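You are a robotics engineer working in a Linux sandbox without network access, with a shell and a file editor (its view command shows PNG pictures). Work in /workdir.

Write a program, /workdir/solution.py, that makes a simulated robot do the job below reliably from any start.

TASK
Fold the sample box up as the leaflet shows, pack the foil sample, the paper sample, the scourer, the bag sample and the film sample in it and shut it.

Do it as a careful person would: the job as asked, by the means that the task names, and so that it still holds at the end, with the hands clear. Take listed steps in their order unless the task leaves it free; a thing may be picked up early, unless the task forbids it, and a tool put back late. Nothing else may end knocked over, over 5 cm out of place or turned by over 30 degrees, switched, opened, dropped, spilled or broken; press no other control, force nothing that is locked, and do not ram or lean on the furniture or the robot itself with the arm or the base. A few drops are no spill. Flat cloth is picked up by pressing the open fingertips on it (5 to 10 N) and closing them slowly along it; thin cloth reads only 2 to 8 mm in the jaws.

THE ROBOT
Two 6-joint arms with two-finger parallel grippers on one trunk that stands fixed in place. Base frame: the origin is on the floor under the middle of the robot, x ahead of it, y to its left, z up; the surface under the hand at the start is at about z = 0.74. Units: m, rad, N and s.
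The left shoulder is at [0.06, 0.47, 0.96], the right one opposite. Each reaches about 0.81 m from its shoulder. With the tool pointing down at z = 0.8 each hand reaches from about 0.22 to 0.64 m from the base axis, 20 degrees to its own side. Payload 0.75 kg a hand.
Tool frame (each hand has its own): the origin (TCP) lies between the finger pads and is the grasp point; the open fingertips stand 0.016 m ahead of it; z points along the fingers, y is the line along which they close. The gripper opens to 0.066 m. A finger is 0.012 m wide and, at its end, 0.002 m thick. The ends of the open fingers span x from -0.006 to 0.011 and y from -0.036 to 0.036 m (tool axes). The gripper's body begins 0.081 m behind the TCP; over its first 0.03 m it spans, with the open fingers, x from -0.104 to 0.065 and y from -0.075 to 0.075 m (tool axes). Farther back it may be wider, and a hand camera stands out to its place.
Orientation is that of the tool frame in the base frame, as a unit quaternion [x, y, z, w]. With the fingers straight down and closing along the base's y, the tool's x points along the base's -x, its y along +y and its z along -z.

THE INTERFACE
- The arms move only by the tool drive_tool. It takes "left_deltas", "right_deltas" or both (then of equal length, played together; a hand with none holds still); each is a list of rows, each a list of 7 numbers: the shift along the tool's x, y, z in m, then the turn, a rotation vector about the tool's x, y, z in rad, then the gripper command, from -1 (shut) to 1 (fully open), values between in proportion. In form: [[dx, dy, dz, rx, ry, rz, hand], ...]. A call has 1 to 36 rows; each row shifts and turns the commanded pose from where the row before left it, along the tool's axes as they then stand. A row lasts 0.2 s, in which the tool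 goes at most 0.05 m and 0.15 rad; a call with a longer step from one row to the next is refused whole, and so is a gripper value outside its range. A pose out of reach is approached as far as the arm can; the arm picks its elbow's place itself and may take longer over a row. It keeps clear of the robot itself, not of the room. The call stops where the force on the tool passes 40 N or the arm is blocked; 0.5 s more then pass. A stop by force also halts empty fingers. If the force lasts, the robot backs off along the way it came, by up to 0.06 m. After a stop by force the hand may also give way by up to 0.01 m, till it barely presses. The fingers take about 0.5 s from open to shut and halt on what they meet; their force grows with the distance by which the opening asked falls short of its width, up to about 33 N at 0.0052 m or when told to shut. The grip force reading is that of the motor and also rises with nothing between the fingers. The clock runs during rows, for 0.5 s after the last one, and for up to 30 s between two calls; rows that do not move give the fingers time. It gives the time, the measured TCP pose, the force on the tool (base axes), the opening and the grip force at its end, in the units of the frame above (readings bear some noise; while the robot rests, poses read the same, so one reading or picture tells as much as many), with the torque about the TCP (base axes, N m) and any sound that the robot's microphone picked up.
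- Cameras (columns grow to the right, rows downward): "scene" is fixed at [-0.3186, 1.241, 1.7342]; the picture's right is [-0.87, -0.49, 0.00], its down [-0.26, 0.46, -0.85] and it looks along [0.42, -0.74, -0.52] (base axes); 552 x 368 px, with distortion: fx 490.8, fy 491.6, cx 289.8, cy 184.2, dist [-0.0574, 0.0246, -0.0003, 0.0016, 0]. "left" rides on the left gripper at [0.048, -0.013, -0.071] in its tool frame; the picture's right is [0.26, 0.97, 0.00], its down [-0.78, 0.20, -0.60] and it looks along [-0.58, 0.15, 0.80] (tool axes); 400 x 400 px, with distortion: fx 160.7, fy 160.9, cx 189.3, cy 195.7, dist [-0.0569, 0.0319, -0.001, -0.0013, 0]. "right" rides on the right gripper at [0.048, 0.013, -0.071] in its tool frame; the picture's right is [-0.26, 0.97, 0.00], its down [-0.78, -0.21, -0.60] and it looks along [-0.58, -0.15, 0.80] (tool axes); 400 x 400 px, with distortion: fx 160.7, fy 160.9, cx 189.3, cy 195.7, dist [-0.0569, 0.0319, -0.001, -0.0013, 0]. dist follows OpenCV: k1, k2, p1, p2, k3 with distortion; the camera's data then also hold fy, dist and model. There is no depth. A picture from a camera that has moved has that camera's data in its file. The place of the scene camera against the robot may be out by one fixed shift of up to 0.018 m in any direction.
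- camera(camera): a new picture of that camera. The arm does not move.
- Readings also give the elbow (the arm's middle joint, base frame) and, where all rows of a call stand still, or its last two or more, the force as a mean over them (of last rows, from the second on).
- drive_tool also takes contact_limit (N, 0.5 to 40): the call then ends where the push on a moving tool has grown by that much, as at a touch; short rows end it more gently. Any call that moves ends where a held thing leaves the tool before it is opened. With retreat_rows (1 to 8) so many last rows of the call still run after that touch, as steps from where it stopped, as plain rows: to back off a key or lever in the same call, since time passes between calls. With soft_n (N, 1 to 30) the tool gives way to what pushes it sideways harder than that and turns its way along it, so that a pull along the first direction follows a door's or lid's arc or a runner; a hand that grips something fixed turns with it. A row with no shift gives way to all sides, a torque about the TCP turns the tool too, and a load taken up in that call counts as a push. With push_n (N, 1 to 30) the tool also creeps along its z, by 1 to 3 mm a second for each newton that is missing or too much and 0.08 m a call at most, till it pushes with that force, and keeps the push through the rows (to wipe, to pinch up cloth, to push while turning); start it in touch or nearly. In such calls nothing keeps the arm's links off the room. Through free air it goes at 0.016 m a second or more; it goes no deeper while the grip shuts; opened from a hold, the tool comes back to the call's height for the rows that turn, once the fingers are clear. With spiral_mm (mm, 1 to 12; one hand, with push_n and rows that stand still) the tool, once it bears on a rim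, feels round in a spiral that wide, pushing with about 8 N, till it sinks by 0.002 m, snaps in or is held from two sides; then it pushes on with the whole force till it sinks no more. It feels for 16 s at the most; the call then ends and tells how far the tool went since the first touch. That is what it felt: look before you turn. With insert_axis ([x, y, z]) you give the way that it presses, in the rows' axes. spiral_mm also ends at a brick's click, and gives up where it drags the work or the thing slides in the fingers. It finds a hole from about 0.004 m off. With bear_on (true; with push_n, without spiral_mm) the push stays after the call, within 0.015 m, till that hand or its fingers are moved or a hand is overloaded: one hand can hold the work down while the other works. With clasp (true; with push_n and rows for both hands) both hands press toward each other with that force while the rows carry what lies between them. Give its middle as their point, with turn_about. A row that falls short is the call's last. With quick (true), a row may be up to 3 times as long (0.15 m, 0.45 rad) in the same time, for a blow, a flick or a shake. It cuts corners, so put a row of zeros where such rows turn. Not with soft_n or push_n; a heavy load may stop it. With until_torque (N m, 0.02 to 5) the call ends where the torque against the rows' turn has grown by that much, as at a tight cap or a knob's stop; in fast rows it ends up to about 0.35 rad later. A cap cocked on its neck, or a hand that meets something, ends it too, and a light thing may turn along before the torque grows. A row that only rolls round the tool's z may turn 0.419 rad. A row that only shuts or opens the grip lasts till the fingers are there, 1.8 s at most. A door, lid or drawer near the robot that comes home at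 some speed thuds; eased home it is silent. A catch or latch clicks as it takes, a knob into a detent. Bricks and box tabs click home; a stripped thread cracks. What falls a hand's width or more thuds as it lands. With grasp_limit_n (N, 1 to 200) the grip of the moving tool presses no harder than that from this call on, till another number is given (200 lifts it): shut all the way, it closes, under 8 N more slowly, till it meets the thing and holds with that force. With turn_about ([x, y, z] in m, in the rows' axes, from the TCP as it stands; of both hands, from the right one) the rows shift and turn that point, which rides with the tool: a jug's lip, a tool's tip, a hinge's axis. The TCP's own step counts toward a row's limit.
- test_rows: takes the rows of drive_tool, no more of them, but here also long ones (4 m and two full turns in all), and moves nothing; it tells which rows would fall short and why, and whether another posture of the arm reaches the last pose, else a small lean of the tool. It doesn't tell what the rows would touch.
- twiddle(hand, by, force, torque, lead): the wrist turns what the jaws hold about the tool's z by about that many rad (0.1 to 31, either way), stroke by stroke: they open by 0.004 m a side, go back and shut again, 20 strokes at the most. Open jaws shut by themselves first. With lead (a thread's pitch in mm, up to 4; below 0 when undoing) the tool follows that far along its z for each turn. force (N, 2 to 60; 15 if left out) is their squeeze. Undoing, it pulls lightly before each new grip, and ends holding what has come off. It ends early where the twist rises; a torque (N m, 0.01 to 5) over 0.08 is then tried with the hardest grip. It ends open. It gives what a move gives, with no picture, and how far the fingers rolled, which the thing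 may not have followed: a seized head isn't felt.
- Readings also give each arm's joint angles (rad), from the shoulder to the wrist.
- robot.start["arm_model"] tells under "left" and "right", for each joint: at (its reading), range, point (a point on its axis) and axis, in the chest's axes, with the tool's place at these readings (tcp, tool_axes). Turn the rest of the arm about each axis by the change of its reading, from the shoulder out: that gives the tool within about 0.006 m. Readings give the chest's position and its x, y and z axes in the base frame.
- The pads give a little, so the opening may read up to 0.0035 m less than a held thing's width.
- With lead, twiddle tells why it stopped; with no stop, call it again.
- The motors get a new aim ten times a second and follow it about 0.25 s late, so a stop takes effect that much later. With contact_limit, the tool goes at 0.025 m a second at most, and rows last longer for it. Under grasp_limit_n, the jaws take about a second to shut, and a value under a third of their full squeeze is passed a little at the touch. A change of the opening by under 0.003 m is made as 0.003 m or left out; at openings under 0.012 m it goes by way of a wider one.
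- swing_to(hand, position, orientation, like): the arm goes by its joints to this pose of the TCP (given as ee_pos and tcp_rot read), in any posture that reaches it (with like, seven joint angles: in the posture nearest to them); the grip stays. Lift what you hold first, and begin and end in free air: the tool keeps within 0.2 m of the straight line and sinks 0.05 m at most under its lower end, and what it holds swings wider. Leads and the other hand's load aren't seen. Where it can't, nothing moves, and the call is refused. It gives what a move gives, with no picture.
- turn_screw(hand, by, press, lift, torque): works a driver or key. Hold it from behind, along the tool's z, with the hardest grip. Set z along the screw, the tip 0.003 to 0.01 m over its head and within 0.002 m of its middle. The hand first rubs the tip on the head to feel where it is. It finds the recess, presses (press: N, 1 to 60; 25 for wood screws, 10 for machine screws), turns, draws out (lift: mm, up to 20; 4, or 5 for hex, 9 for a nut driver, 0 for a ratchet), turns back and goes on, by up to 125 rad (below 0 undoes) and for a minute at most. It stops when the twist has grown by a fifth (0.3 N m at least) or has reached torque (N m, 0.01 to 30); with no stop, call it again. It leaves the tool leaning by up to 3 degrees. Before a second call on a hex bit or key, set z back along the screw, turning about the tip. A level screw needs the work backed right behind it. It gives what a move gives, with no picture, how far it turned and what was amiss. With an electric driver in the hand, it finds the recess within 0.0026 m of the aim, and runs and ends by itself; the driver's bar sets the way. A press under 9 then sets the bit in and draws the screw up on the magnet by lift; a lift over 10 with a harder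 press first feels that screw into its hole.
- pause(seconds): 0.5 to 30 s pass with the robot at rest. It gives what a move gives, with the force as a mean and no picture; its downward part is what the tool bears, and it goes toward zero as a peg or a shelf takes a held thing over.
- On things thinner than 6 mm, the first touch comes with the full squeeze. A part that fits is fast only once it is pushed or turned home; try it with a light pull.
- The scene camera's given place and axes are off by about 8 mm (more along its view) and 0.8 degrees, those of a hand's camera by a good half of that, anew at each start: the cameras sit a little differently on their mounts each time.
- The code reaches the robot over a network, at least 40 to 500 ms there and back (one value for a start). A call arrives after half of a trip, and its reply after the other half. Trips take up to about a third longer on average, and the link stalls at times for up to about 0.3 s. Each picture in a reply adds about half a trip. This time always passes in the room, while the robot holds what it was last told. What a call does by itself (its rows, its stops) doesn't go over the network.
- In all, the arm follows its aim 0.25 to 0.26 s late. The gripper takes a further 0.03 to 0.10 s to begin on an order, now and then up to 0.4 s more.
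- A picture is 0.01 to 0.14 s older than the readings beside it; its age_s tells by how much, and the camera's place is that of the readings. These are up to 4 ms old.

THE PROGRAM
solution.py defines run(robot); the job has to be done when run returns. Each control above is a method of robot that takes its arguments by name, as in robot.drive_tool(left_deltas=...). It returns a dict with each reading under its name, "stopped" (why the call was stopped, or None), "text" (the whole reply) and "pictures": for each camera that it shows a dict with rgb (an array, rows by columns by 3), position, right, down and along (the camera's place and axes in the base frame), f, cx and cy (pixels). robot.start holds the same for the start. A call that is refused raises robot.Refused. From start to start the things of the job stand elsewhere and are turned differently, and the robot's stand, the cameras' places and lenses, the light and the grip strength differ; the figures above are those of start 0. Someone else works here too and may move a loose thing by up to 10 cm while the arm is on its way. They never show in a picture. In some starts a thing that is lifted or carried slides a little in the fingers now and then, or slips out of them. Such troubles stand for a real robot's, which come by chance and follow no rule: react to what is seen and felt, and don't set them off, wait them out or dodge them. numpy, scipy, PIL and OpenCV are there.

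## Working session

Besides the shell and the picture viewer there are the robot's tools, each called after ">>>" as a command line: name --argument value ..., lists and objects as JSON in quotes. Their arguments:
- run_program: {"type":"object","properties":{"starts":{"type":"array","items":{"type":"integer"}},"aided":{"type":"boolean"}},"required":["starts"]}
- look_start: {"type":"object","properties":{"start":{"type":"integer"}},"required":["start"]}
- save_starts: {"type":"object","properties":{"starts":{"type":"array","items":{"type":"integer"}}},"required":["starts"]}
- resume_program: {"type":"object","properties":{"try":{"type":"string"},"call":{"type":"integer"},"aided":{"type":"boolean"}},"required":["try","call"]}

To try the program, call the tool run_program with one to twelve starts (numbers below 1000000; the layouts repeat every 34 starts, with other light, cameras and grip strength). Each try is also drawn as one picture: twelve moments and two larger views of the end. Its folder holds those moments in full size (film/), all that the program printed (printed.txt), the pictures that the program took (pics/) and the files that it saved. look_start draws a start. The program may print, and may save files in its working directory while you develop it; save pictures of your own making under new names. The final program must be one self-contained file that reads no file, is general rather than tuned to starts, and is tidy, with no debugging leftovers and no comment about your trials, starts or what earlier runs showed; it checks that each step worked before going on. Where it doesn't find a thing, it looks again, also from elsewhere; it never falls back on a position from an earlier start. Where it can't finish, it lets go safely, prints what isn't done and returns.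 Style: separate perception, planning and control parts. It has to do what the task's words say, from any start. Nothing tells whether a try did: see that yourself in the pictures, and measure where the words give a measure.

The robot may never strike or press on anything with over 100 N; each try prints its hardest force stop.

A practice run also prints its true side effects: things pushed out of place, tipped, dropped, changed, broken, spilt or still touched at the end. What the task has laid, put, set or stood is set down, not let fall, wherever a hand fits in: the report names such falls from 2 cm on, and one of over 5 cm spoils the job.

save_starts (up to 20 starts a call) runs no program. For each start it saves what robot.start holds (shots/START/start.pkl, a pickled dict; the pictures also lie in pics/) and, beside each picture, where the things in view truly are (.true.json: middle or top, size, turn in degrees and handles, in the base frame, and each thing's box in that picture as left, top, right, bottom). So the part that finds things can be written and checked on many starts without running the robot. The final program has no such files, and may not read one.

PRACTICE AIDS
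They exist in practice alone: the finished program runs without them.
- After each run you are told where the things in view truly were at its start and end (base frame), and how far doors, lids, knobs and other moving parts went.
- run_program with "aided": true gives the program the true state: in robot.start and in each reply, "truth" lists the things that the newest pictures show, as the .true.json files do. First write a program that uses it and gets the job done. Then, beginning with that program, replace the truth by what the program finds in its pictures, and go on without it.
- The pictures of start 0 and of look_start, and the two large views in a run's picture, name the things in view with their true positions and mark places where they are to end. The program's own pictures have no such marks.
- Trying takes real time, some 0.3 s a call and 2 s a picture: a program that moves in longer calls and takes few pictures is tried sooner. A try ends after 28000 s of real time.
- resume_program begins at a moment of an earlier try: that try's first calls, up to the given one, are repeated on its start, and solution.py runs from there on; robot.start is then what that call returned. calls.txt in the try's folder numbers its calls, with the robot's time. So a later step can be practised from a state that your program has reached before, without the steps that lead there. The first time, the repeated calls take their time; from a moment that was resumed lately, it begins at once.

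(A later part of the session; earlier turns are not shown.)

```bash
cd /workdir; cat src/e_moves.py src/e_moves2.py
```

```text
# ------------------------------------------------------------------------------------------------------
# Moves on the box
# ------------------------------------------------------------------------------------------------------

Hold = namedtuple("Hold", "spot azimuth lean spin force gap")


def hold_down(arm, box, hold):
    """Presses the fingertips on the card so that the box stays put while the other hand works."""
    rotation = aim(hold.azimuth, hold.lean, hold.spin)
    high, low = (fingertip_at(box.pose, (*hold.spot, z), rotation, lowest_edge(rotation)) for z in (110, CARD))
    arm.swing(high)
    arm.move(low, gap=hold.gap, step=25)
    arm.stay(press=hold.force)


def drag(box, place, spots, press=16):
    """Slides the box to a place with each arm's open fingertips pressed on its spot."""
    def at(part, spot, z=CARD):
        return fingertip_at(on_table(*(box.place + (place - box.place) * part)), (*spot, z), DOWN)

    for arm, spot in spots.items():
        arm.swing(at(0, spot, 90))
        arm.opening = OPEN
    move_together({arm: [at(0, spot)] for arm, spot in spots.items()})
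    for arm in spots:
        arm.push = -press * UP
    move_together({arm: [arm.goal] for arm in spots})
    for arm, spot in spots.items():
        way = (at(1, spot) - at(0, spot))[:3, 3]
        arm.push += 0.35 * press * way / (np.linalg.norm(way) + 5)
    routes = {arm: [shift(*(arm.pose - arm.goal)[:2, 3]) @ at(part, spot) for part in (0.25, 0.5, 0.75, 1)]
              for arm, spot in spots.items()}
    move_together(routes, step=12, turn=0.04)
    for _ in range(2):
        lags = {arm: (route[-1] - arm.pose)[:2, 3] for arm, route in routes.items()}
        if max(np.linalg.norm(lag) for lag in lags.values()) > 4:
            move_together({arm: [shift(*np.clip(lag, -10, 10)) @ arm.goal] for arm, lag in lags.items()}, step=8)
    for arm in spots:
        arm.restart()
    move_together({arm: [arm.goal, shift(z=2) @ arm.goal, shift(z=90) @ arm.goal] for arm in spots})


def lift(arm, box, name, along, flip, top, inset=None, squeeze=8):
    """Breaks the crease of a flat panel: one finger presses beside the crease, the other levers up the edge."""
    panel, width = PANELS[name], panel_width(name)
    wide = OPEN if inset is None else width + inset
    tight, edge = wide - 16, panel.hinge + width
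    base = box.pose @ frame(rot("z", panel.outward))

    def beside(out, z):
        return straddle(base, 0, (edge + out, along, z), -6, wide, flip, 1)

    def at(z, tilt):
        return straddle(base, 0, (edge - wide + 1.5, along, z), tilt, wide - 2, flip, -1)

    arm.swing(above(arm, beside(5, 20), 75))
    arm.opening = wide
    arm.descend(*(beside(5, z) for z in (20, 8, 0)))
    arm.push, out = -3 * UP, 5
    for _ in range(4):
        short = arm.fingertip(base, flip)[0] - (edge - 1.5)
        if short > 1:
            out -= min(short + 1, 6)
            arm.move(beside(out, 0), step=3)
    edge = arm.fingertip(base, flip)[0] - 0.5
    arm.push = -22 * UP - 4 * base[:3, 0]
    arm.follow([(at(CARD + 2, -4.5), wide), (at(CARD, -3), wide)])
    arm.follow([(at(CARD, -2.5), tight)], wait=3, grasp_limit_n=0.65 * squeeze)
    for tilts in ([-2, -1.5, -1, -0.5, 0, 1, 2, 3.5, 5, 7.5, 10, 12.5, 15], range(18, 31, 3), range(33, top + 1, 3)):
        arm.follow([(at(CARD + 2 * sin(max(tilt, 0)), tilt), tight) for tilt in tilts], grasp_limit_n=squeeze)
        if arm.gap < tight + 2:
            break
    arm.follow([(at(z, tilts[-1]), gap) for z, gap in ((6, tight), (10, tight), (14, OPEN), (20, OPEN), (30, OPEN))], press=0)
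    arm.move(at(90, 0))


class Scoop:
    """Poses for turning a panel over with the outer finger of the open hand, and the first part of that move."""

    def __init__(self, arm, box, name, along, flip, lean=0):
        self.arm, self.box, self.name, self.along, self.flip, self.lean = arm, box, name, along, flip, lean
        self.panel, self.width = PANELS[name], panel_width(name)

    def at(self, out, up, tilt=-5):
        point = (self.panel.hinge + out, self.along, up)
        return straddle(self.box.pose, self.panel.outward, point, tilt, OPEN, self.flip, 1, self.lean)

    def around(self, angle, radius):
        return self.at(radius * cos(angle), radius * sin(angle) + CARD / 2)

    def angle(self):
        """The panel's angle, from where the finger is."""
        out, _, up = self.arm.fingertip(self.box.pose @ frame(rot("z", self.panel.outward)), self.flip)
        arm = np.array([out - self.panel.hinge, up - CARD / 2])
        return bearing(arm) + np.degrees(2.5 / np.linalg.norm(arm))

    def get_behind(self, height):
        self.arm.swing(self.at(self.width + 8, 90))
        self.arm.opening = OPEN
        self.arm.descend(self.at(self.width + 8, max(25, height + 15)), self.at(self.width + 8, height))

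    def start(self):
        """Slides the finger under the raised edge and takes the panel up to 60 degrees."""
        now, width = self.box.angles[self.name], self.width
        low = np.clip(width * sin(now) - 13, 2, 0.54 * width)
        self.get_behind(low)
        self.arm.move(*(self.at(width * cos(angle) - 5, np.clip(width * sin(angle) - 13, low, 0.54 * width))
                        for angle in (now, 25, 35, 45, 60) if angle >= now), step=8)
        self.arm.correct(0.6)


def overfold(arm, box, name, along, flip, top, lean=0):
    """Turns a lifted panel far over, so that it springs back to about upright."""
    scoop = Scoop(arm, box, name, along, flip, lean)
    size = scoop.width / 55.4
    scoop.start()
    arm.move(*(scoop.at(out * size, up * size) for out, up in ((0, 32), (-20, 38), (-37, 32))), step=15)
    for _ in range(4):
        if scoop.angle() < top - 2.5:
            arm.correct()
            arm.move(scoop.around(top - 3, 41 * size), step=10)
    arm.relax()
    arm.move(scoop.at(-22 * size, 42 * size), scoop.at(8, 44 * size), scoop.at(14, 95), step=25)


def crease_flap(arm, box, name, top):
    """Turns the lifted flap only just past upright: it has to keep its spring to hold the lid shut."""
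    scoop = Scoop(arm, box, name, 0, -1)
    scoop.start()
    arm.move(scoop.at(2, 32), scoop.around(top - 4, 36), step=12)
    for _ in range(2):
        if scoop.angle() < top - 4:
            arm.correct()
            arm.move(arm.goal, step=10)
    arm.relax()
    arm.move(scoop.at(10, 40), scoop.at(34, 44), scoop.at(38, 95), step=25)


def ear_direction(name, angle):
    """The direction in which an ear of an upright side points."""
    return np.array([-ENDS[name.split()[0]] * sin(angle), np.sign(PANELS[name].outward) * cos(angle), 0])


def ear_root(name):
    return np.array([ENDS[name.split()[0]] * 109, np.sign(PANELS[name].outward) * 85.6, 0])


def twist_ear(arm, box, name, top=145):
    """Pinches an ear from above and turns it inward, over the edge of the flat wall beside it."""
    now, depth = box.angles[name], 39
    outward = depth * cos(box.angles[PANELS[name].parent]) * np.sign(ear_root(name)) * [1, 0, 0]

    def at(angle, z, flip, offset=0):
        along = ear_direction(name, max(angle, -5))
        x, fingers = flip * (cos(12) * along + sin(12) * UP), sin(12) * along - cos(12) * UP
        point = ear_root(name) + offset + 42 * ear_direction(name, angle) + z * UP
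        return fingertip_at(box.pose, point, np.array([x, np.cross(fingers, x), fingers]).T)

    def room(flip):
        postures = [arm.joints_for(at(angle, depth, flip)) for angle in np.linspace(now, top, 20)]
        if any(q is None for q in postures):
            return -1
        return Linkage.LIMITS[1, 5] - np.abs(np.unwrap([q[5] for q in postures])).max()

    def turn(first, last):
        angles = np.linspace(first, last, int(abs(last - first) / 7.5) + 2)[1:]
        arm.move(*(at(angle, depth, flip) for angle in angles), turn=0.14)

    flip = max((1, -1), key=room)
    arm.swing(above(arm, at(now, 62, flip, outward), 38))
    arm.opening = 40
    arm.descend(at(now, 62, flip, outward), at(now, depth, flip, outward))
    arm.stay(gap=0, wait=3, grasp_limit_n=30)
    if arm.gap < 1.2:
        raise Trouble(f"the jaws missed the {name}")
    arm.relax()
    turn(now, top)
    turn(top, 80)
    arm.stay(gap=30, wait=2)
    arm.move(at(80, 85, flip))


def nip_ear(arm, box, name, flip, lean, nip=8):
    """Leads a turned-in ear further round and nips it against its side, so that it springs back to square."""
    side, way = PANELS[name].parent, np.prod(np.sign(ear_root(name)[:2]))
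    root = 109 + 45 * max(0.0, cos(box.angles[side]))

    def at(inner, outer, forward, z=39):
        """Pose and gap for the two pads' distances outward, and their distance forward, from the ear's crease."""
        point = (root + outer, way * (85.6 + forward), z)
        return straddle(box.pose, PANELS[side].outward, point, 0, outer - inner, flip, 1, lean), outer - inner

    over, arm.opening = at(-34, 12, 38, 64)
    arm.swing(above(arm, over, 25))
    arm.descend(over, at(-34, 12, 38)[0])
    arm.follow([at(-35, 11, 28), at(-36, 10, 19), at(-38, 10, 10), at(-38, 10, 1), at(-36, 9, -8), at(-32, 7, -16)])
    arm.correct(0.4)
    arm.follow([at(-27, 5, -24), at(-21, 3, -30), at(-15, 1, -34), at(-nip - 3, 0, -36), at(-nip, 0, -36)], wait=2, grasp_limit_n=30)
    arm.relax()
    arm.follow([at(-20, -2, -30), at(-32, -3, -16), at(-38, -3, 0), at(-38, -3, 4, 60), at(-38, -3, 4, 80), at(-38, -3, 4, 100)])


def front_slope(box):
    """The inner wall's angle to the table."""
    return sum(box.angles[name] for name in ("front wall", "wall top", "inner wall"))


def turn_inner_wall(arm, box):
    """Turns the lifted inner wall over to beyond upright."""
    scoop, now = Scoop(arm, box, "inner wall", 0, 1), front_slope(box)
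    width, at = scoop.width, scoop.at
    low = max(width * sin(now) - 11, 2)
    scoop.get_behind(low)
    arm.move(at(width * cos(now) - 8, low),
             *(at(width * cos(angle) - 10, max(low, width * sin(angle) - 9)) for angle in range(25, 66, 10) if angle > now),
             at(-2, 38, 5), at(-14, 35, 14), at(-24, 28, 14), step=8)
    arm.relax()
    arm.move(at(-10, 40, 5), at(20, 40), at(28, 95), step=25)


def hoist_front_wall(arm, box, top=58):
    """Pinches the standing inner wall and pulls it up and over, which breaks the front wall's crease."""
    now, slope = box.angles["front wall"], front_slope(box)

    def at(wall, inner, out=32):
        y, z = np.array([89, CARD / 2]) + 62 * polar(wall) + out * polar(inner)
        return straddle(box.pose, 90, (y, 0, z), inner - 90, -1, 1, -1)

    arm.swing(shift(z=20) @ at(now, slope, 76))
    arm.move(at(now, slope, 76), at(now, slope, 38), gap=44)
    arm.correct()
    arm.follow([(at(now, slope), 0)], wait=5, grasp_limit_n=12)
    arm.move(*(at(wall, slope + 0.8 * (wall - now)) for wall in np.linspace(now, top, 6)[1:]), step=15)
    arm.follow([(at(top / 2, slope + top / 2 - now), gap) for gap in (0, OPEN)], wait=2)
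    arm.move(at(0.4 * top, slope + 0.4 * top - now, 76))


def roll_front_wall(arm, box, along=-55):
    """Stands the front wall up with one finger behind it, and shuts the jaws to roll the inner wall down inside."""
    now = box.angles["front wall"]

    def at(y, z, tilt=-12, gap=OPEN):
        return straddle(box.pose, 90, (y, along, z), tilt, gap, 1, 1)

    def behind(angle, press):
        y, z = np.array([89, CARD / 2]) + 63 * polar(angle) + CARD / 2 * polar(angle - 90)
        return y - 11 * min(0.21, cos(angle) / sin(angle)) - press, max(z - 11, 2)

    def jaws(angle, height, crease=(89, 63.5), squeeze=0, out=0):
        span = np.array([90.5, height]) - (crease - 45 * polar(angle) + CARD / 2 * polar(angle + 90))
        gap = np.linalg.norm(span)
        return at(91.5 + out, height, min(bearing(span), 3), gap), max(gap - squeeze, 0)

    y, z = behind(now, -12)
    arm.swing(at(y + 18, 105))
    arm.move(at(y + 18, 95), at(y + 14, z + 30), at(y, z), gap=OPEN)
    arm.correct()
    arm.move(*(at(*behind(angle, press), tilt) for angle, press, tilt in
               ((now, 3, -12), (35, 5, -12), (48, 6, -16), (60, 7, -26), (72, 7, -38)) if angle >= now), step=8)
    for _ in range(3):
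        arm.correct()
        arm.move(at(96, 53, -50), step=6)
        if arm.fingertip(box.pose, 1)[1] < 99:
            break
    arm.follow([jaws(angle, z, out=6) for angle, z in ((-38, 53), (-28, 51), (-18, 48), (-8, 43))], press=4, grasp_limit_n=60)
    for stations, press in (([jaws(0, 37, out=6), jaws(7, 32, out=5)], 8), ([jaws(14, 27, out=5), jaws(20, 23, out=4)], 11),
                            ([jaws(28, 17, (88, 63), out=3), jaws(35, 13, (87.5, 63), 0, 2)], 11),
                            ([jaws(42, 13, (87, 62.5), 2, 2), jaws(50, 13, (86.5, 62), 3, 1)], 7)):
        arm.correct(0.4)
        arm.follow(stations, press=press, wait=1)
    arm.follow([jaws(57, 13, (86, 61.5), 4), jaws(65, 13, (85, 60.5), 5), jaws(72, 13, (84, 59.5), 6),
                jaws(80, 13, (83, 58), 8), jaws(90, 13, (82.3, 57), 10)], press=4, wait=4)


def latch_front_wall(pincher, presser, box):
    """With the rolled wall pinched by one hand, presses its top with the other. Tells whether the tabs clicked."""
    rotation = aim(86, 80)

    def at(z):
        return fingertip_at(box.pose, (-69, 94, z), rotation, TIP_EDGES[1])

    presser.swing(shift(-20, -50, 30) @ at(100))
    presser.opening = 0
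    presser.descend(at(85), at(70), at(64))
    pincher.stay(gap=9, press=6, wait=3, grasp_limit_n=200)
    clicked = pincher.link.heard("click")
    for force in (8, 14, 20, 25, 30):
        if not clicked:
            presser.follow([(at(60), 0)], press=force, wait=2)
            clicked = presser.link.heard("click")
    for _ in range(3):
        if not clicked:
            pincher.follow([(shift(z=-2) @ pincher.goal, 9)], press=10, wait=2)
            clicked = pincher.link.heard("click")
    pincher.stay(gap=20, press=0, wait=3)
    presser.follow([(shift(z=20) @ presser.goal, 0)], press=0, wait=2)
    presser.move(shift(0, -50, 80) @ presser.goal)
    pincher.rise(100)
    return clicked


def lid_point(angle, out, up=0.0):
    """y and z of a point on the lid, `out` from its crease, with the back wall raised first and then the lid turned."""
    return np.array([-89, CARD / 2]) + 55 * polar(180 - min(angle, 90)) + out * polar(180 - angle) + up * polar(90 - angle)


def hoist_back_wall(arm, box, top=62):
    """Pinches the near wing and pulls the lid up by it, which breaks the back wall's crease."""
    now = box.angles["back wall"]

    def at(angle, up=28):
        return box.pose @ frame(aim(90, 15 + 11 * angle / top - angle, 180), (-104.4, *lid_point(angle, 52, up)))

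    arm.swing(at(now, 110))
    arm.opening = 36
    arm.descend(at(now, 72), at(now, 50), at(now, 31))
    arm.correct()
    arm.follow([(at(now), 0)], wait=7, grasp_limit_n=12)
    for angles in np.split(np.linspace(now, top, 7)[1:], 2):
        arm.move(*map(at, angles), step=25)
        arm.correct(0.6)
    arm.relax()
    arm.move(at(0.68 * top), at(0.35 * top))
    arm.stay(gap=36, wait=2)
    arm.move(at(0.35 * top, 110))


def shut_lid(tucker, raiser, box):
    """One hand raises the lid from behind and lowers it; the other steadies the box, then tucks the flap in."""
    def lid(angle):
        y, z = lid_point(angle, np.interp(angle, [10, 40, 95], [138, 115, 60]), -CARD)
        gap = np.interp(angle, [40, 85], [0, OPEN])
        tilt = min(56, np.degrees(np.arccos(np.clip((y + 91.5) / 67, -1, 1)))) if angle > 90 else 56
        return straddle(box.pose, 90, (y, 0, z), tilt, gap, 1, 1), gap

    def finger(y, z):
        return fingertip_at(box.pose, (0, y, z), aim(-85, 72))

    def flap(angle, out):
        return finger(*lid_point(155, 168) + out * polar(25 - angle) + 4 * polar(115 - angle))

    tucker.swing(finger(100, 110))
    tucker.opening = 0
    tucker.descend(finger(78, 85), finger(78, 72), finger(78, 63))
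    tucker.follow([(finger(78, 62), 0)], press=12)

    first = box.angles["back wall"] - 8
    under = lid(first)[0]
    raiser.swing(shift(0, -90, 100) @ under)
    raiser.move(shift(0, -70, 20) @ under, under, gap=0)
    raiser.follow([lid(angle) for angle in np.linspace(first, 90, 17)[1:]])
    raiser.follow([lid(angle) for angle in range(95, 141, 5)])
    raiser.correct()
    raiser.follow([lid(angle) for angle in np.linspace(140, 155, 5)[1:]])

    tucker.follow([(finger(78, 64), 0)], press=0)
    tucker.move(finger(100, 72), finger(132, 84), finger(128, 125), flap(25, 36))
    tucker.correct()
    tucker.move(*(flap(angle, 31) for angle in (50, 65, 80, 92, 105)), step=10)
    tucker.correct(0.7)
    move_together({tucker: [finger(73, 90), finger(74, 80), finger(76, 71)],
                   raiser: [lid(angle)[0] for angle in (161, 166, 171)]}, step=6)
    tucker.move(finger(110, 78))

    raiser.follow([lid(angle) for angle in (173, 176, 179)])
    raiser.follow([lid(180)], press=8, wait=2)
    raiser.follow([lid(178)], press=0)
    raiser.move(shift(0, -20, 70) @ lid(180)[0])
    tucker.rise(60)


# ------------------------------------------------------------------------------------------------------
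# Moves with a sample
# ------------------------------------------------------------------------------------------------------

SAMPLE_SQUEEZE = 8.0


def pick_up(arm, kind, pose, height):
    """From just over a sample: comes down, takes it lightly and lifts it."""
    arm.correct()
    arm.descend(shift(z=22) @ pose, shift(z=8) @ pose, pose)
    arm.stay(gap=0, wait=6, grasp_limit_n=SAMPLE_SQUEEZE)
    if not kind.width - 9 < arm.gap < kind.width + 8:
        raise Trouble(f"the jaws missed the {kind.name}")
    arm.carrying = True
    arm.move(shift(z=12) @ pose, step=6)
    arm.relax()
    arm.move(above(arm, pose, height), step=20)
    if arm.gap < kind.width - 9:
        raise Slipped(f"the {kind.name} has slipped out")


def set_down(arm, kind, pose):
    """From over its place: lowers the sample until it lies, lets go and lifts the hand."""
    arm.move(shift(z=min(arm.goal[2, 3] - pose[2, 3], 72)) @ pose, step=20)
    arm.correct()
    arm.descend(shift(z=30) @ pose, shift(z=12) @ pose, shift(z=0.5) @ pose)
    arm.carrying = False
    arm.stay(gap=kind.width + 6, wait=3)
    arm.move(shift(z=25) @ pose, step=10)
    arm.relax()
    arm.move(shift(z=70) @ pose, above(arm, pose, 150))
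```

```bash
cd /workdir; cat src/f_job.py src/z_dev.py; cat mk.sh
```

```text
# ======================================================================================================
# The job
# ======================================================================================================

# The box is worked on at two places: near the robot for its far side, and further out for all the rest.
FAR_STATION, MAIN_STATION = np.array([335.0, 25.0, 0.0]), np.array([420.0, 30.0, -3.0])
PARKED = {"left": frame(aim(-30, 10), (360, 330, 980)), "right": frame(aim(30, 10), (360, -330, 980))}

# Tool poses (x, y, height, azimuth, lean, spin) over the flat blank that differ enough to show each joint's error.
CALIBRATION_POSES = {
    "left": [(370, 80, 270, 0, 0, 0), (300, -60, 200, -90, 30, 180), (360, 230, 300, -60, 60, -165),
             (460, 220, 140, -90, 45, -150), (310, 110, 170, -135, 60, -165), (310, 60, 200, -150, 60, -15),
             (390, 160, 110, -120, 60, 0), (320, 220, 110, -75, 30, 30), (440, 30, 170, 0, 60, 135),
             (460, 70, 110, -15, 45, 180)],
    "right": [(370, -80, 270, 0, 0, 0), (340, -90, 300, 150, 60, 180), (410, -250, 140, 90, 60, -135),
              (340, -250, 140, 45, 15, 90), (300, 10, 140, 90, 45, 90), (380, -230, 110, 90, 60, 105),
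              (320, -10, 110, 120, 60, 15), (450, -150, 170, 150, 15, -15), (400, -60, 170, -30, 45, 165),
              (460, -190, 300, 0, 45, -105)]}

# Views for finding samples (x, y, azimuth, lean): first the usual ones, then those for when one is missing.
SURVEYS = {"left": ([(450, 240, 90, 5), (450, 400, 90, 15)], [(580, 310, 45, 25), (330, 310, 90, 10), (420, 90, -45, 15)]),
           "right": ([(450, -310, -90, 5), (450, -450, -90, 15), (450, -590, -90, 35)],
                     [(580, -420, -60, 25), (330, -420, -90, 15), (420, -170, 45, 10), (400, -40, 45, 20)])}
SURVEY_AREAS = {"left": (220, 790, -60, 520), "right": (220, 790, -700, 120)}

# Views of the box: how far along its y from the part of interest, the tool's distance, azimuth, lean and spin.
BOX_VIEWS = {"left": [(30, 255, -40, 18, 35), (20, 235, -70, 30, 0)],
             "right": [(-30, 255, 40, 18, -35), (-20, 235, 70, 30, 0)]}

SidePlan = namedtuple("SidePlan", "station flip lift_at top sweep_at lean front_hold back_hold")
SIDE_PLANS = {
    "far": SidePlan(FAR_STATION, 1, 62, 39, 55, -20, Hold((-32, -47), 90, 27, 0, 20, 50), Hold((-30, 45), -90, 33, 0, 14, 50)),
    "near": SidePlan(MAIN_STATION, -1, -55, 36, -50, 10, Hold((30, -30), 80, 28, 180, 20, 40), Hold((30, 30), -85, 30, 180, 14, 40))}
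FRONT_HOLD = Hold((0, -55), 90, 28, 180, 20, 4)
LID_HOLD = Hold((0, -120), -80, 36, 90, 20, 2)
EAR_GRIPS = {"far front ear": (1, -12), "far back ear": (-1, 12), "near front ear": (-1, 10), "near back ear": (1, -5)}
FLOOR_HOLD = Hold((0, -10), -90, 28, 180, 20, 2)
LIFTED = 10.5               # a panel raised by this angle has room for a finger under its edge


class Job:
    """The steps of the job, each repeated until a look shows that it has worked."""

    def __init__(self, robot):
        link = Link(robot)
        self.arms = {hand: Arm(hand, link) for hand in HANDS}
        self.left, self.right = self.arms.values()
        self.roles = dict.fromkeys(HANDS, "working")      # or "parked", or the Hold that it keeps
        self.table_hues = dict.fromkeys(HANDS)
        self.surveys = {}
        self.box = Box((400, 10, 0))
        self.lying = {}                                   # places of the samples on the table
        self.packed = {}                                  # poses, in the box frame, of those in the box
        self.latched = False

    def steps(self):
        yield "find the blank and calibrate the arms", self.calibrate_arms
        yield "find the samples", self.find_samples
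        yield "clear a space to work in", self.clear_space
        for end in ENDS:
            yield f"place the blank for its {end} side", lambda end=end: self.place_box(SIDE_PLANS[end].station)
            yield f"fold up the {end} side", lambda end=end: self.fold_side(end)
            yield f"fold in the {end} ears", lambda end=end: self.fold_ears(end)
        yield "raise the front wall", self.raise_front_wall
        yield "roll the inner wall over and latch it", self.latch_inner_wall
        yield "crease the lid's wings and flap", self.fold_wings_and_flap
        yield "raise the back wall", self.raise_back_wall
        for kind in KINDS:
            yield f"pack the {kind.name}", lambda kind=kind: self.pack(kind)
        yield "shut the lid", self.shut

    def until(self, done, action, tries=4, loose=None):
        """Repeats an action until it has had its effect. After a mishap the hands back off and look afresh."""
        reason = "it did not take"
        for _ in range(tries):
            if done():
                return
            try:
                action()
            except Trouble as trouble:
                reason = str(trouble)
                print("Backing off:", reason)
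                self.back_off()
                if loose is not None:
                    self.overview(loose)
        if not done():
            raise Trouble(reason)

    # ---- who does what

    def other(self, arm):
        return self.right if arm is self.left else self.left

    def free(self, arm):
        """Ends an arm's hold, if it has one, so that it can work."""
        if isinstance(self.roles[arm.hand], Hold):
            arm.rise(100)
        self.roles[arm.hand] = "working"
        return arm

    def park(self, arm):
        if self.roles[arm.hand] != "parked":
            self.free(arm).swing(PARKED[arm.hand])
            self.roles[arm.hand] = "parked"

    def alone(self, arm):
        """An arm, with the other one out of its way."""
        self.park(self.other(arm))
        return self.free(arm)

    def helped(self, arm, hold):
        """An arm, with the other one holding the box down for it."""
        helper = self.other(arm)
        if self.roles[helper.hand] != hold:
            self.park(arm)
            hold_down(self.free(helper), self.box, hold)
            self.roles[helper.hand] = hold
        return self.free(arm)

    def back_off(self):
        """Lets go of the card and takes both hands up and away."""
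        for arm in self.arms.values():
            if self.roles[arm.hand] != "parked":
                self.roles[arm.hand], arm.carrying = "working", False
                arm.restart()
                arm.stay(gap=min(OPEN, arm.gap + 14), wait=2)
                arm.rise(max(5.0, TABLE + 150 - arm.goal[2, 3]))
        for arm in self.arms.values():
            self.park(arm)

    # ---- looking

    def view(self, arm):
        return arm.photograph(self.table_hues[arm.hand])[0]

    def box_views(self, arm, panels):
        """Views of the box that favour these panels."""
        middles = [apply(inverse(self.box.pose) @ pose, [*PANELS[name].outline.mean(0), 0])
                   for name, pose in zip(PANELS, self.box.frames()) if name in panels]
        focus = np.mean(middles or [(0, -60 * arm.sign, 0)], 0) * [0.4, 0.7, 0]
        views = []
        for offset, height, *orientation in BOX_VIEWS[arm.hand]:
            arm.swing(self.box.pose @ view_pose(focus + [0, offset, 0], aim(*orientation), height))
            views.append(self.view(arm))
        return views

    def update_box(self, views, loose):
        box, _ = track_box(views, self.box, loose)
        if box_agreement(views, box) < 0.85:
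            searched, _ = track_box(views, search_box(views, self.box, 120, 30), loose)
            box = max(box, searched, key=lambda box: box_agreement(views, box))
            if box_agreement(views, box) < 0.7:
                raise Trouble("the box does not look as it should")
        ears = [name for name in loose if name.endswith(" ear") and box.angles[name] > -15 and loose[name][1] > 90]
        self.box = box.changed(angles={ear: angle_by_contrast(views, box, ear, -15, 110) for ear in ears})

    def look(self, arm, loose=None, expected=None):
        """Measures the box's place, and the creases in `loose` within their ranges."""
        self.box = self.box.changed(angles=expected)
        self.update_box(self.box_views(arm, loose or {}), loose or {})

    def overview(self, loose):
        views = [view for arm in self.arms.values() for view in self.box_views(self.alone(arm), loose)]
        self.update_box(views, loose)

    def calibrate_arms(self):
        """Finds each arm's errors from views of the flat blank. If that is moved meanwhile, the views are retaken."""
        for _ in range(3):
            shots, misfits = [], []
            for hand, poses in CALIBRATION_POSES.items():
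                arm, found = self.alone(self.arms[hand]), False
                for x, y, height, *orientation in poses:
                    try:
                        arm.swing(frame(aim(*orientation), (x, y, TABLE + height)))
                    except Trouble:
                        continue
                    if arm.gap < OPEN - 3:
                        arm.stay(gap=OPEN, wait=2)
                    view, q = arm.photograph(self.table_hues[hand])
                    guess = self.box if found else search_box([view], self.box, 130, 42)
                    edges = match_blank(view, guess)
                    if edges is not None:
                        self.table_hues[hand], found = view.table_hue, True
                        shots.append((arm, q, view, edges))
                        self.box, misfits = calibrate(shots, guess)
            good = [shot for shot, misfit in zip(shots, misfits) if misfit < 1]
            if all(sum(shot[0] is arm for shot in good) >= 7 for arm in self.arms.values()):
                self.box, _ = calibrate(good, self.box)
                return
            for arm in self.arms.values():
                arm.errors = np.zeros(18)
        raise Trouble("the views of the blank do not agree")

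    def survey(self, arm, spots):
        views = []
        for x, y, *orientation in spots:
            arm.swing(view_pose((x, y, TABLE), aim(*orientation), 270))
            views.append(self.view(arm))
        return views

    def seek(self, kinds):
        """Looks over one side of the table for these samples, from more places if one is missing."""
        arm, views = self.alone(self.arms[kinds[0].hand]), []
        for spots in SURVEYS[arm.hand]:
            views += self.survey(arm, spots)
            if arm is self.right:
                arm.barriers = [LEAFLET, wall_obstacle(find_wall(views))]
            found = {kind: find_sample(views, kind, SURVEY_AREAS[arm.hand]) for kind in kinds}
            if all(place is not None for place in found.values()):
                self.surveys[arm.hand] = views
                self.lying.update({kind.name: place for kind, place in found.items()})
                return
        raise Trouble("cannot find the " + " or the ".join(kind.name for kind in kinds if found[kind] is None))

    def find_samples(self):
        for hand in reversed(HANDS):
            kinds = [kind for kind in KINDS if kind.hand == hand]
            self.until(lambda: kinds[0].name in self.lying, lambda: self.seek(kinds), 2)

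    def spot(self, arm, kind):
        """Looks for a sample from where the hand is. Tells whether it still lies about where it did."""
        known = self.lying[kind.name]
        place = find_sample([self.view(arm)], kind, known[[0, 0, 1, 1]] + [-120, 120, -120, 120])
        if place is None:
            self.seek([kind])
            return False
        place[2] = known[2] + wrap(place[2] - known[2], 180)
        self.lying[kind.name] = place
        return np.linalg.norm(place[:2] - known[:2]) < 15 and abs(place[2] - known[2]) < 12

    # ---- carrying samples

    def sample_obstacles(self, without):
        return [sample_obstacle(kind, kind.pose(self.lying[kind.name]) if kind.name in self.lying
                                else self.box.pose @ self.packed[kind.name]) for kind in KINDS if kind is not without]

    def plan(self, kind, targets, rough):
        arm = self.arms[kind.hand]
        obstacles = FURNITURE + arm.barriers + box_obstacles(self.box) + self.sample_obstacles(kind)
        return plan_carry(arm, kind, kind.pose(self.lying[kind.name]), targets, obstacles, rough)

    def carry(self, kind, plan, height):
        """Takes a sample to the plan's target. Tells whether it did; if the sample has moved, it doesn't."""
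        arm = self.alone(self.arms[kind.hand])

        def take():
            return kind.pose(self.lying[kind.name]) @ plan.grip.take

        arm.opening = opening_for(kind)
        arm.glide(above(arm, take(), 150))
        if not self.spot(arm, kind):
            return False
        arm.move(above(arm, take(), 42))
        if not self.spot(arm, kind):
            return False
        pick_up(arm, kind, take(), height)
        self.view(arm)
        arm.glide(above(arm, plan.target @ plan.grip.held, height))
        self.view(arm)
        set_down(arm, kind, plan.target @ plan.grip.held)
        return True

    def set_aside(self, kind, barred):
        """Moves a sample to a free place within easy reach."""
        arm = self.arms[kind.hand]
        places = parking_places(arm, kind, self.lying[kind.name], self.sample_obstacles(kind), barred,
                                lambda points: shows_bare_table(self.surveys[kind.hand], points))
        plan = self.plan(kind, [kind.pose(place) for place in places], True)
        if plan is None:
            raise Trouble(f"there is no way to take the {kind.name}")
        if self.carry(kind, plan, 45):
            self.lying[kind.name] = np.r_[plan.target[:2, 3], bearing(plan.target[:2, 0])]
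            self.spot(arm, kind)

    def clear_space(self):
        barred = keep_out([self.box.place, FAR_STATION, MAIN_STATION])
        for kind in reversed(KINDS):
            self.until(lambda: clearances(footprint(kind, self.lying[kind.name]), barred).min() > 0,
                       lambda: self.set_aside(kind, barred), 5)

    def pack(self, kind):
        def action():
            arm = self.alone(self.arms[kind.hand])
            x, y, base = kind.slot
            targets = [self.box.pose @ frame(rot("z", yaw), (x, y, base + kind.height / 2)) for yaw in (90, -90)]
            plan = self.plan(kind, targets, False)
            if plan is None:
                self.set_aside(kind, keep_out([self.box.place] * 2))
            elif self.carry(kind, plan, 95 if arm is self.left else 145):
                self.view(arm)
                self.packed[kind.name] = inverse(self.box.pose) @ plan.target
                del self.lying[kind.name]

        self.until(lambda: kind.name in self.packed, action, 6)

    # ---- folding

    def place_box(self, station):
        def easy_spot(arm, spots):
            def poses(spot):
                return [fingertip_at(on_table(*place), (*spot, CARD), DOWN) for place in (self.box.place, station)]

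            return min(spots, key=lambda spot: max(max(arm.stretch(pose) - 535, abs(pose[0, 3] - 385) - 95, 0)
                                                   for pose in poses(spot)) + (abs(spot[0]) - 2 * abs(spot[1])) / 20)

        def action():
            spots = {self.left: easy_spot(self.left, [(x, y) for y in range(45, 166, 15) for x in range(-60, 61, 20)]),
                     self.right: easy_spot(self.right, [(x, y) for y in range(-270, -179, 15) for x in range(-60, 61, 20)])}
            for arm in spots:
                self.free(arm)
            drag(self.box, station, spots)
            self.box = self.box.changed(station)
            self.look(self.alone(self.left))

        self.look(self.alone(self.left))
        self.until(lambda: (np.abs(self.box.place - station) < [10, 14, 4]).all(), action, 6, {})

    def raise_edge(self, arm, name, *settings, **options):
        """Lifts a flat panel's edge far enough for a finger to get under it."""
        def action():
            lift(self.alone(arm), self.box, name, *settings, **options)
            self.look(arm, loose, {name: 15})

        loose = {name: (0, 44)}
        self.until(lambda: self.box.angles[name] > LIFTED, action, 5, loose)

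    def fold_side(self, end):
        def action():
            overfold(self.helped(self.left, plan.front_hold), self.box, side, plan.sweep_at, plan.flip, 163, plan.lean)
            self.look(self.left, loose, {side: 86, **dict.fromkeys(ears, -25)})

        plan, side, ears = SIDE_PLANS[end], f"{end} side", [f"{end} front ear", f"{end} back ear"]
        loose = {side: (0, 110), **dict.fromkeys(ears, (-60, 20))}
        self.raise_edge(self.left, side, plan.lift_at, plan.flip, plan.top)
        self.until(lambda: self.box.angles[side] > 80, action, loose=loose)

    def fold_ears(self, end):
        plan = SIDE_PLANS[end]
        for arm, ear, hold in ((self.left, f"{end} front ear", plan.front_hold), (self.right, f"{end} back ear", plan.back_hold)):
            def action():
                if self.box.angles[ear] < 58:
                    twist_ear(self.helped(arm, hold), self.box, ear)
                nip_ear(self.helped(arm, hold), self.box, ear, *EAR_GRIPS[ear])
                self.look(arm, loose, {ear: 90})

            loose = {ear: (-60, 110), f"{end} side": (60, 110)}
            self.until(lambda: self.box.angles[ear] > 84, action, loose=loose)

    def raise_front_wall(self):
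        def turn():
            turn_inner_wall(self.helped(self.left, FRONT_HOLD), self.box)
            self.look(self.left, {"inner wall": (0, 90)}, {"inner wall": 57})

        def hoist():
            hoist_front_wall(self.helped(self.left, FRONT_HOLD), self.box)
            self.look(self.left, loose, {"front wall": 20})

        loose = {"front wall": (0, 50), "inner wall": (0, 90)}
        self.raise_edge(self.left, "inner wall", 0, 1, 45, inset=5, squeeze=9)
        self.until(lambda: front_slope(self.box) > 42, turn, loose=loose)
        self.until(lambda: self.box.angles["front wall"] > 14, hoist, loose=loose)

    def latch_inner_wall(self):
        def action():
            roll_front_wall(self.helped(self.left, FRONT_HOLD), self.box)
            self.latched = latch_front_wall(self.left, self.free(self.right), self.box)
            self.look(self.alone(self.left), dict.fromkeys(["far side", "near side", "front wall"], (70, 100)),
                      dict.fromkeys(["front wall", "wall top", "inner wall", "far front ear", "near front ear"], 90))

        self.until(lambda: self.latched, action, 1)

    def fold_wings_and_flap(self):
        def fold(name, least, move, *settings):
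            def action():
                move(self.helped(self.right, LID_HOLD), self.box, name, *settings)
                self.look(self.right, loose, {name: least + 12})

            loose = {name: (0, 120)}
            self.until(lambda: self.box.angles[name] > least, action, loose=loose)

        for name, along in (("near wing", 245), ("far wing", -245), ("flap", 0)):
            self.raise_edge(self.right, name, along, -1, 33)
        fold("near wing", 80, overfold, 245, -1, 175)
        fold("far wing", 80, overfold, -245, 1, 175)
        fold("flap", 44, crease_flap, 112)

    def raise_back_wall(self):
        def action():
            hoist_back_wall(self.helped(self.right, FLOOR_HOLD), self.box)
            self.look(self.right, {"back wall": (0, 44)}, {"back wall": 18})

        self.until(lambda: self.box.angles["back wall"] > 14, action, loose={"back wall": (0, 60)})

    def shut(self):
        self.look(self.alone(self.right))
        self.park(self.right)
        shut_lid(self.free(self.left), self.free(self.right), self.box)
        self.look(self.alone(self.right), {"lid": (30, 94)}, {"back wall": 89, "lid": 91, "flap": 88, "far wing": 90, "near wing": 90})
        self.park(self.right)


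def run(robot):
    job = Job(robot)
    steps = list(job.steps())
    for number, (name, step) in enumerate(steps):
        try:
            step()
        except Trouble as trouble:
            print(f"Could not {name}: {trouble}.")
            print("Not done:", "; ".join(name for name, _ in steps[number:]))
            job.back_off()
            return
    print("The box is folded, packed and shut.")


# ---------------- dev hooks
import pickle, traceback, sys, io
_out=open('out.txt','w'); _T={}; _log=[]; _n=[0]; _looks=[]; _job=[None]
def P(*a): print(*a,file=_out,flush=True)
_NAMES={n:n.replace('far','left').replace('near','right').replace('wing','lid wing').replace('flap','lid flap') for n in PANELS}
def _note(r):
    for t in r.get('truth',None) or []: _T[t['name'].replace('sample box ','')]={**t,'n':_n[0]}
_call=Link.call
def _logged(self,control,**k):
    _n[0]+=1
    r=_call(self,control,**k); _note(r)
    _log.append((_n[0],control,k,{a:b for a,b in r.items() if a not in('pictures','truth')},dict(_T)))
    if r.get('stopped') or 'out of reach' in r['text']: P('  #%d STOP'%_n[0],(r['stopped'] or [l for l in r['text'].split('\n') if 'out of reach' in l][0])[:130])
    for l in r['text'].split('\n'):
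        if l.startswith('heard'): P('  #%d'%_n[0],l)
    return r
Link.call=_logged
_photo=Arm.photograph
def _photograph(self,table_hue=None):
    v,q=_photo(self,table_hue); v.tag=len(_looks)
    _looks.append(dict(n=_n[0],hand=self.hand,picture=self.link.readings['pictures'][self.hand],camera=v.camera,hue=v.table_hue,q=q,tool=self.true_pose(q),gap=self.gap,truth=dict(_T),box=(_job[0].box.place,_job[0].box.angles),step=_job[0].step,lying=dict(_job[0].lying)))
    return v,q
Arm.photograph=_photograph
def _ab(n): return ''.join(w[0] for w in n.split())+('d' if n=='lid' else '')
def _true_place():
    b=_T.get('sample box'); return None if b is None else np.array([b['centre'][0]*1000,b['centre'][1]*1000,wrap(b['yaw']+180)])
_update=Job.update_box
def _update_box(self,views,loose):
    before=self.box
    for v in views: _looks[v.tag].update(loose=loose,group=views[0].tag)
    try: _update(self,views,loose)
    finally:
        b=self.box; tp=_true_place(); tr=lambda n:_T.get(_NAMES[n],{}).get('now')
        names=[n for n in PANELS if n in loose or (tr(n) is not None and abs(tr(n)-b.angles[n])>4.5 and _T[_NAMES[n]]['n']>_n[0]-4)]
        P('  #%d t%.0f'%(_n[0],self.left.link.readings['time']),np.round(b.place,1).tolist(),'' if tp is None else 'e(%.0f %.0f %.1f)'%tuple(b.place-tp),'a%.2f'%box_agreement(views,b),' '.join('%s%s=%.0f%s'%('' if n in loose else '~',_ab(n),b.angles[n],'' if tr(n) is None else '/%.0f'%tr(n)) for n in names))
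Job.update_box=_update_box
def _wrap_move(name):
    f=globals()[name]
    def g(*a,**k):
        r=f(*a,**k); P('  #%d %s'%(_n[0],name),*[x for x in a if isinstance(x,str)],*[x.name for x in a if isinstance(x,Kind)],'' if r is None else r,*(['g%.1f'%a[0].gap] if name=='pick_up' else [])); return r
    globals()[name]=g
for _name in ('pick_up','latch_front_wall'): _wrap_move(_name)
_print=print
def print(*a,**k):
    if 'file' not in k: _print(' !',*[str(x)[:150] for x in a],file=_out,flush=True)
    _print(*a,**k)
class _Pk(pickle.Pickler):
    def persistent_id(s,o):
        if isinstance(o,type) and globals().get(o.__name__) is o and o.__module__==Job.__module__: return o.__name__
        if o is _job[0].left.link.robot: return 'robot'
def _save(job,k):
    r=job.left.link.readings; keep=r.pop('pictures',None)
    with open('state_%d.pkl'%_n[0],'wb') as f: _Pk(f).dump((job,k,_n[0],_T))
    r['pictures']=keep
def _load(f,robot):
    class U(pickle.Unpickler):
        def persistent_load(s,p): return robot if p=='robot' else globals()[p]
    return U(open(f,'rb')).load()
def run(robot):
    if RESUME:
        job,first,_n[0],T=_load('/workdir/runs/%s/state_%d.pkl'%RESUME,robot); _T.update(T)
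    else: job,first=Job(robot),0
    _job[0]=job; _note(robot.start)
    try:
        for k,(name,step) in list(enumerate(job.steps()))[first:]:
            if STOP and STOP in name: break
            job.step=name; P('%d #%d t%.0f %s'%(k,_n[0],job.left.link.readings['time'],name)); step(); _save(job,k+1)
            if k==0: P('  cal',np.round(job.box.place,1),'' if _true_place() is None else np.round(job.box.place-_true_place(),1),*[np.degrees(a.errors[:6]).round(1) for a in job.arms.values()])
            if k==1: P('  ',*['%s%s'%(n[:2],np.round(p-([*np.array(_T[n]['centre'][:2])*1000,_T[n]['yaw']] if n in _T else 0)).astype(int)) for n,p in job.lying.items()])
    except Trouble as e:
        P('FAILED',e)
        if type(robot).__name__=='Mock': raise
        job.left.link.call('camera',camera='scene')
    except Exception:
        if type(robot).__name__=='Mock': raise
        P(traceback.format_exc()[-900:])
    finally:
        P('end #%d t%.0f'%(_n[0],job.left.link.readings['time']),' '.join('%s=%.0f'%(_ab(n),_T[m]['now']) for n,m in _NAMES.items() if m in _T and 'now' in _T[m]))
        pickle.dump(_log,open('log.pkl','wb')); pickle.dump(_looks,open('looks.pkl','wb'))
#!/bin/sh
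# sh mk.sh [final | STOP [RUN CALL]]
cd /workdir; cat src/[a-f]_*.py > solution.py
[ "$1" = final ] && exit
cat src/z_dev.py >> solution.py
if [ -n "$2" ]; then echo "RESUME=('$2',$3)" >> solution.py; else echo "RESUME=None" >> solution.py; fi
echo "STOP='$1'" >> solution.py
[ -f src/zz_exp.py ] && cat src/zz_exp.py >> solution.py
exit 0
```

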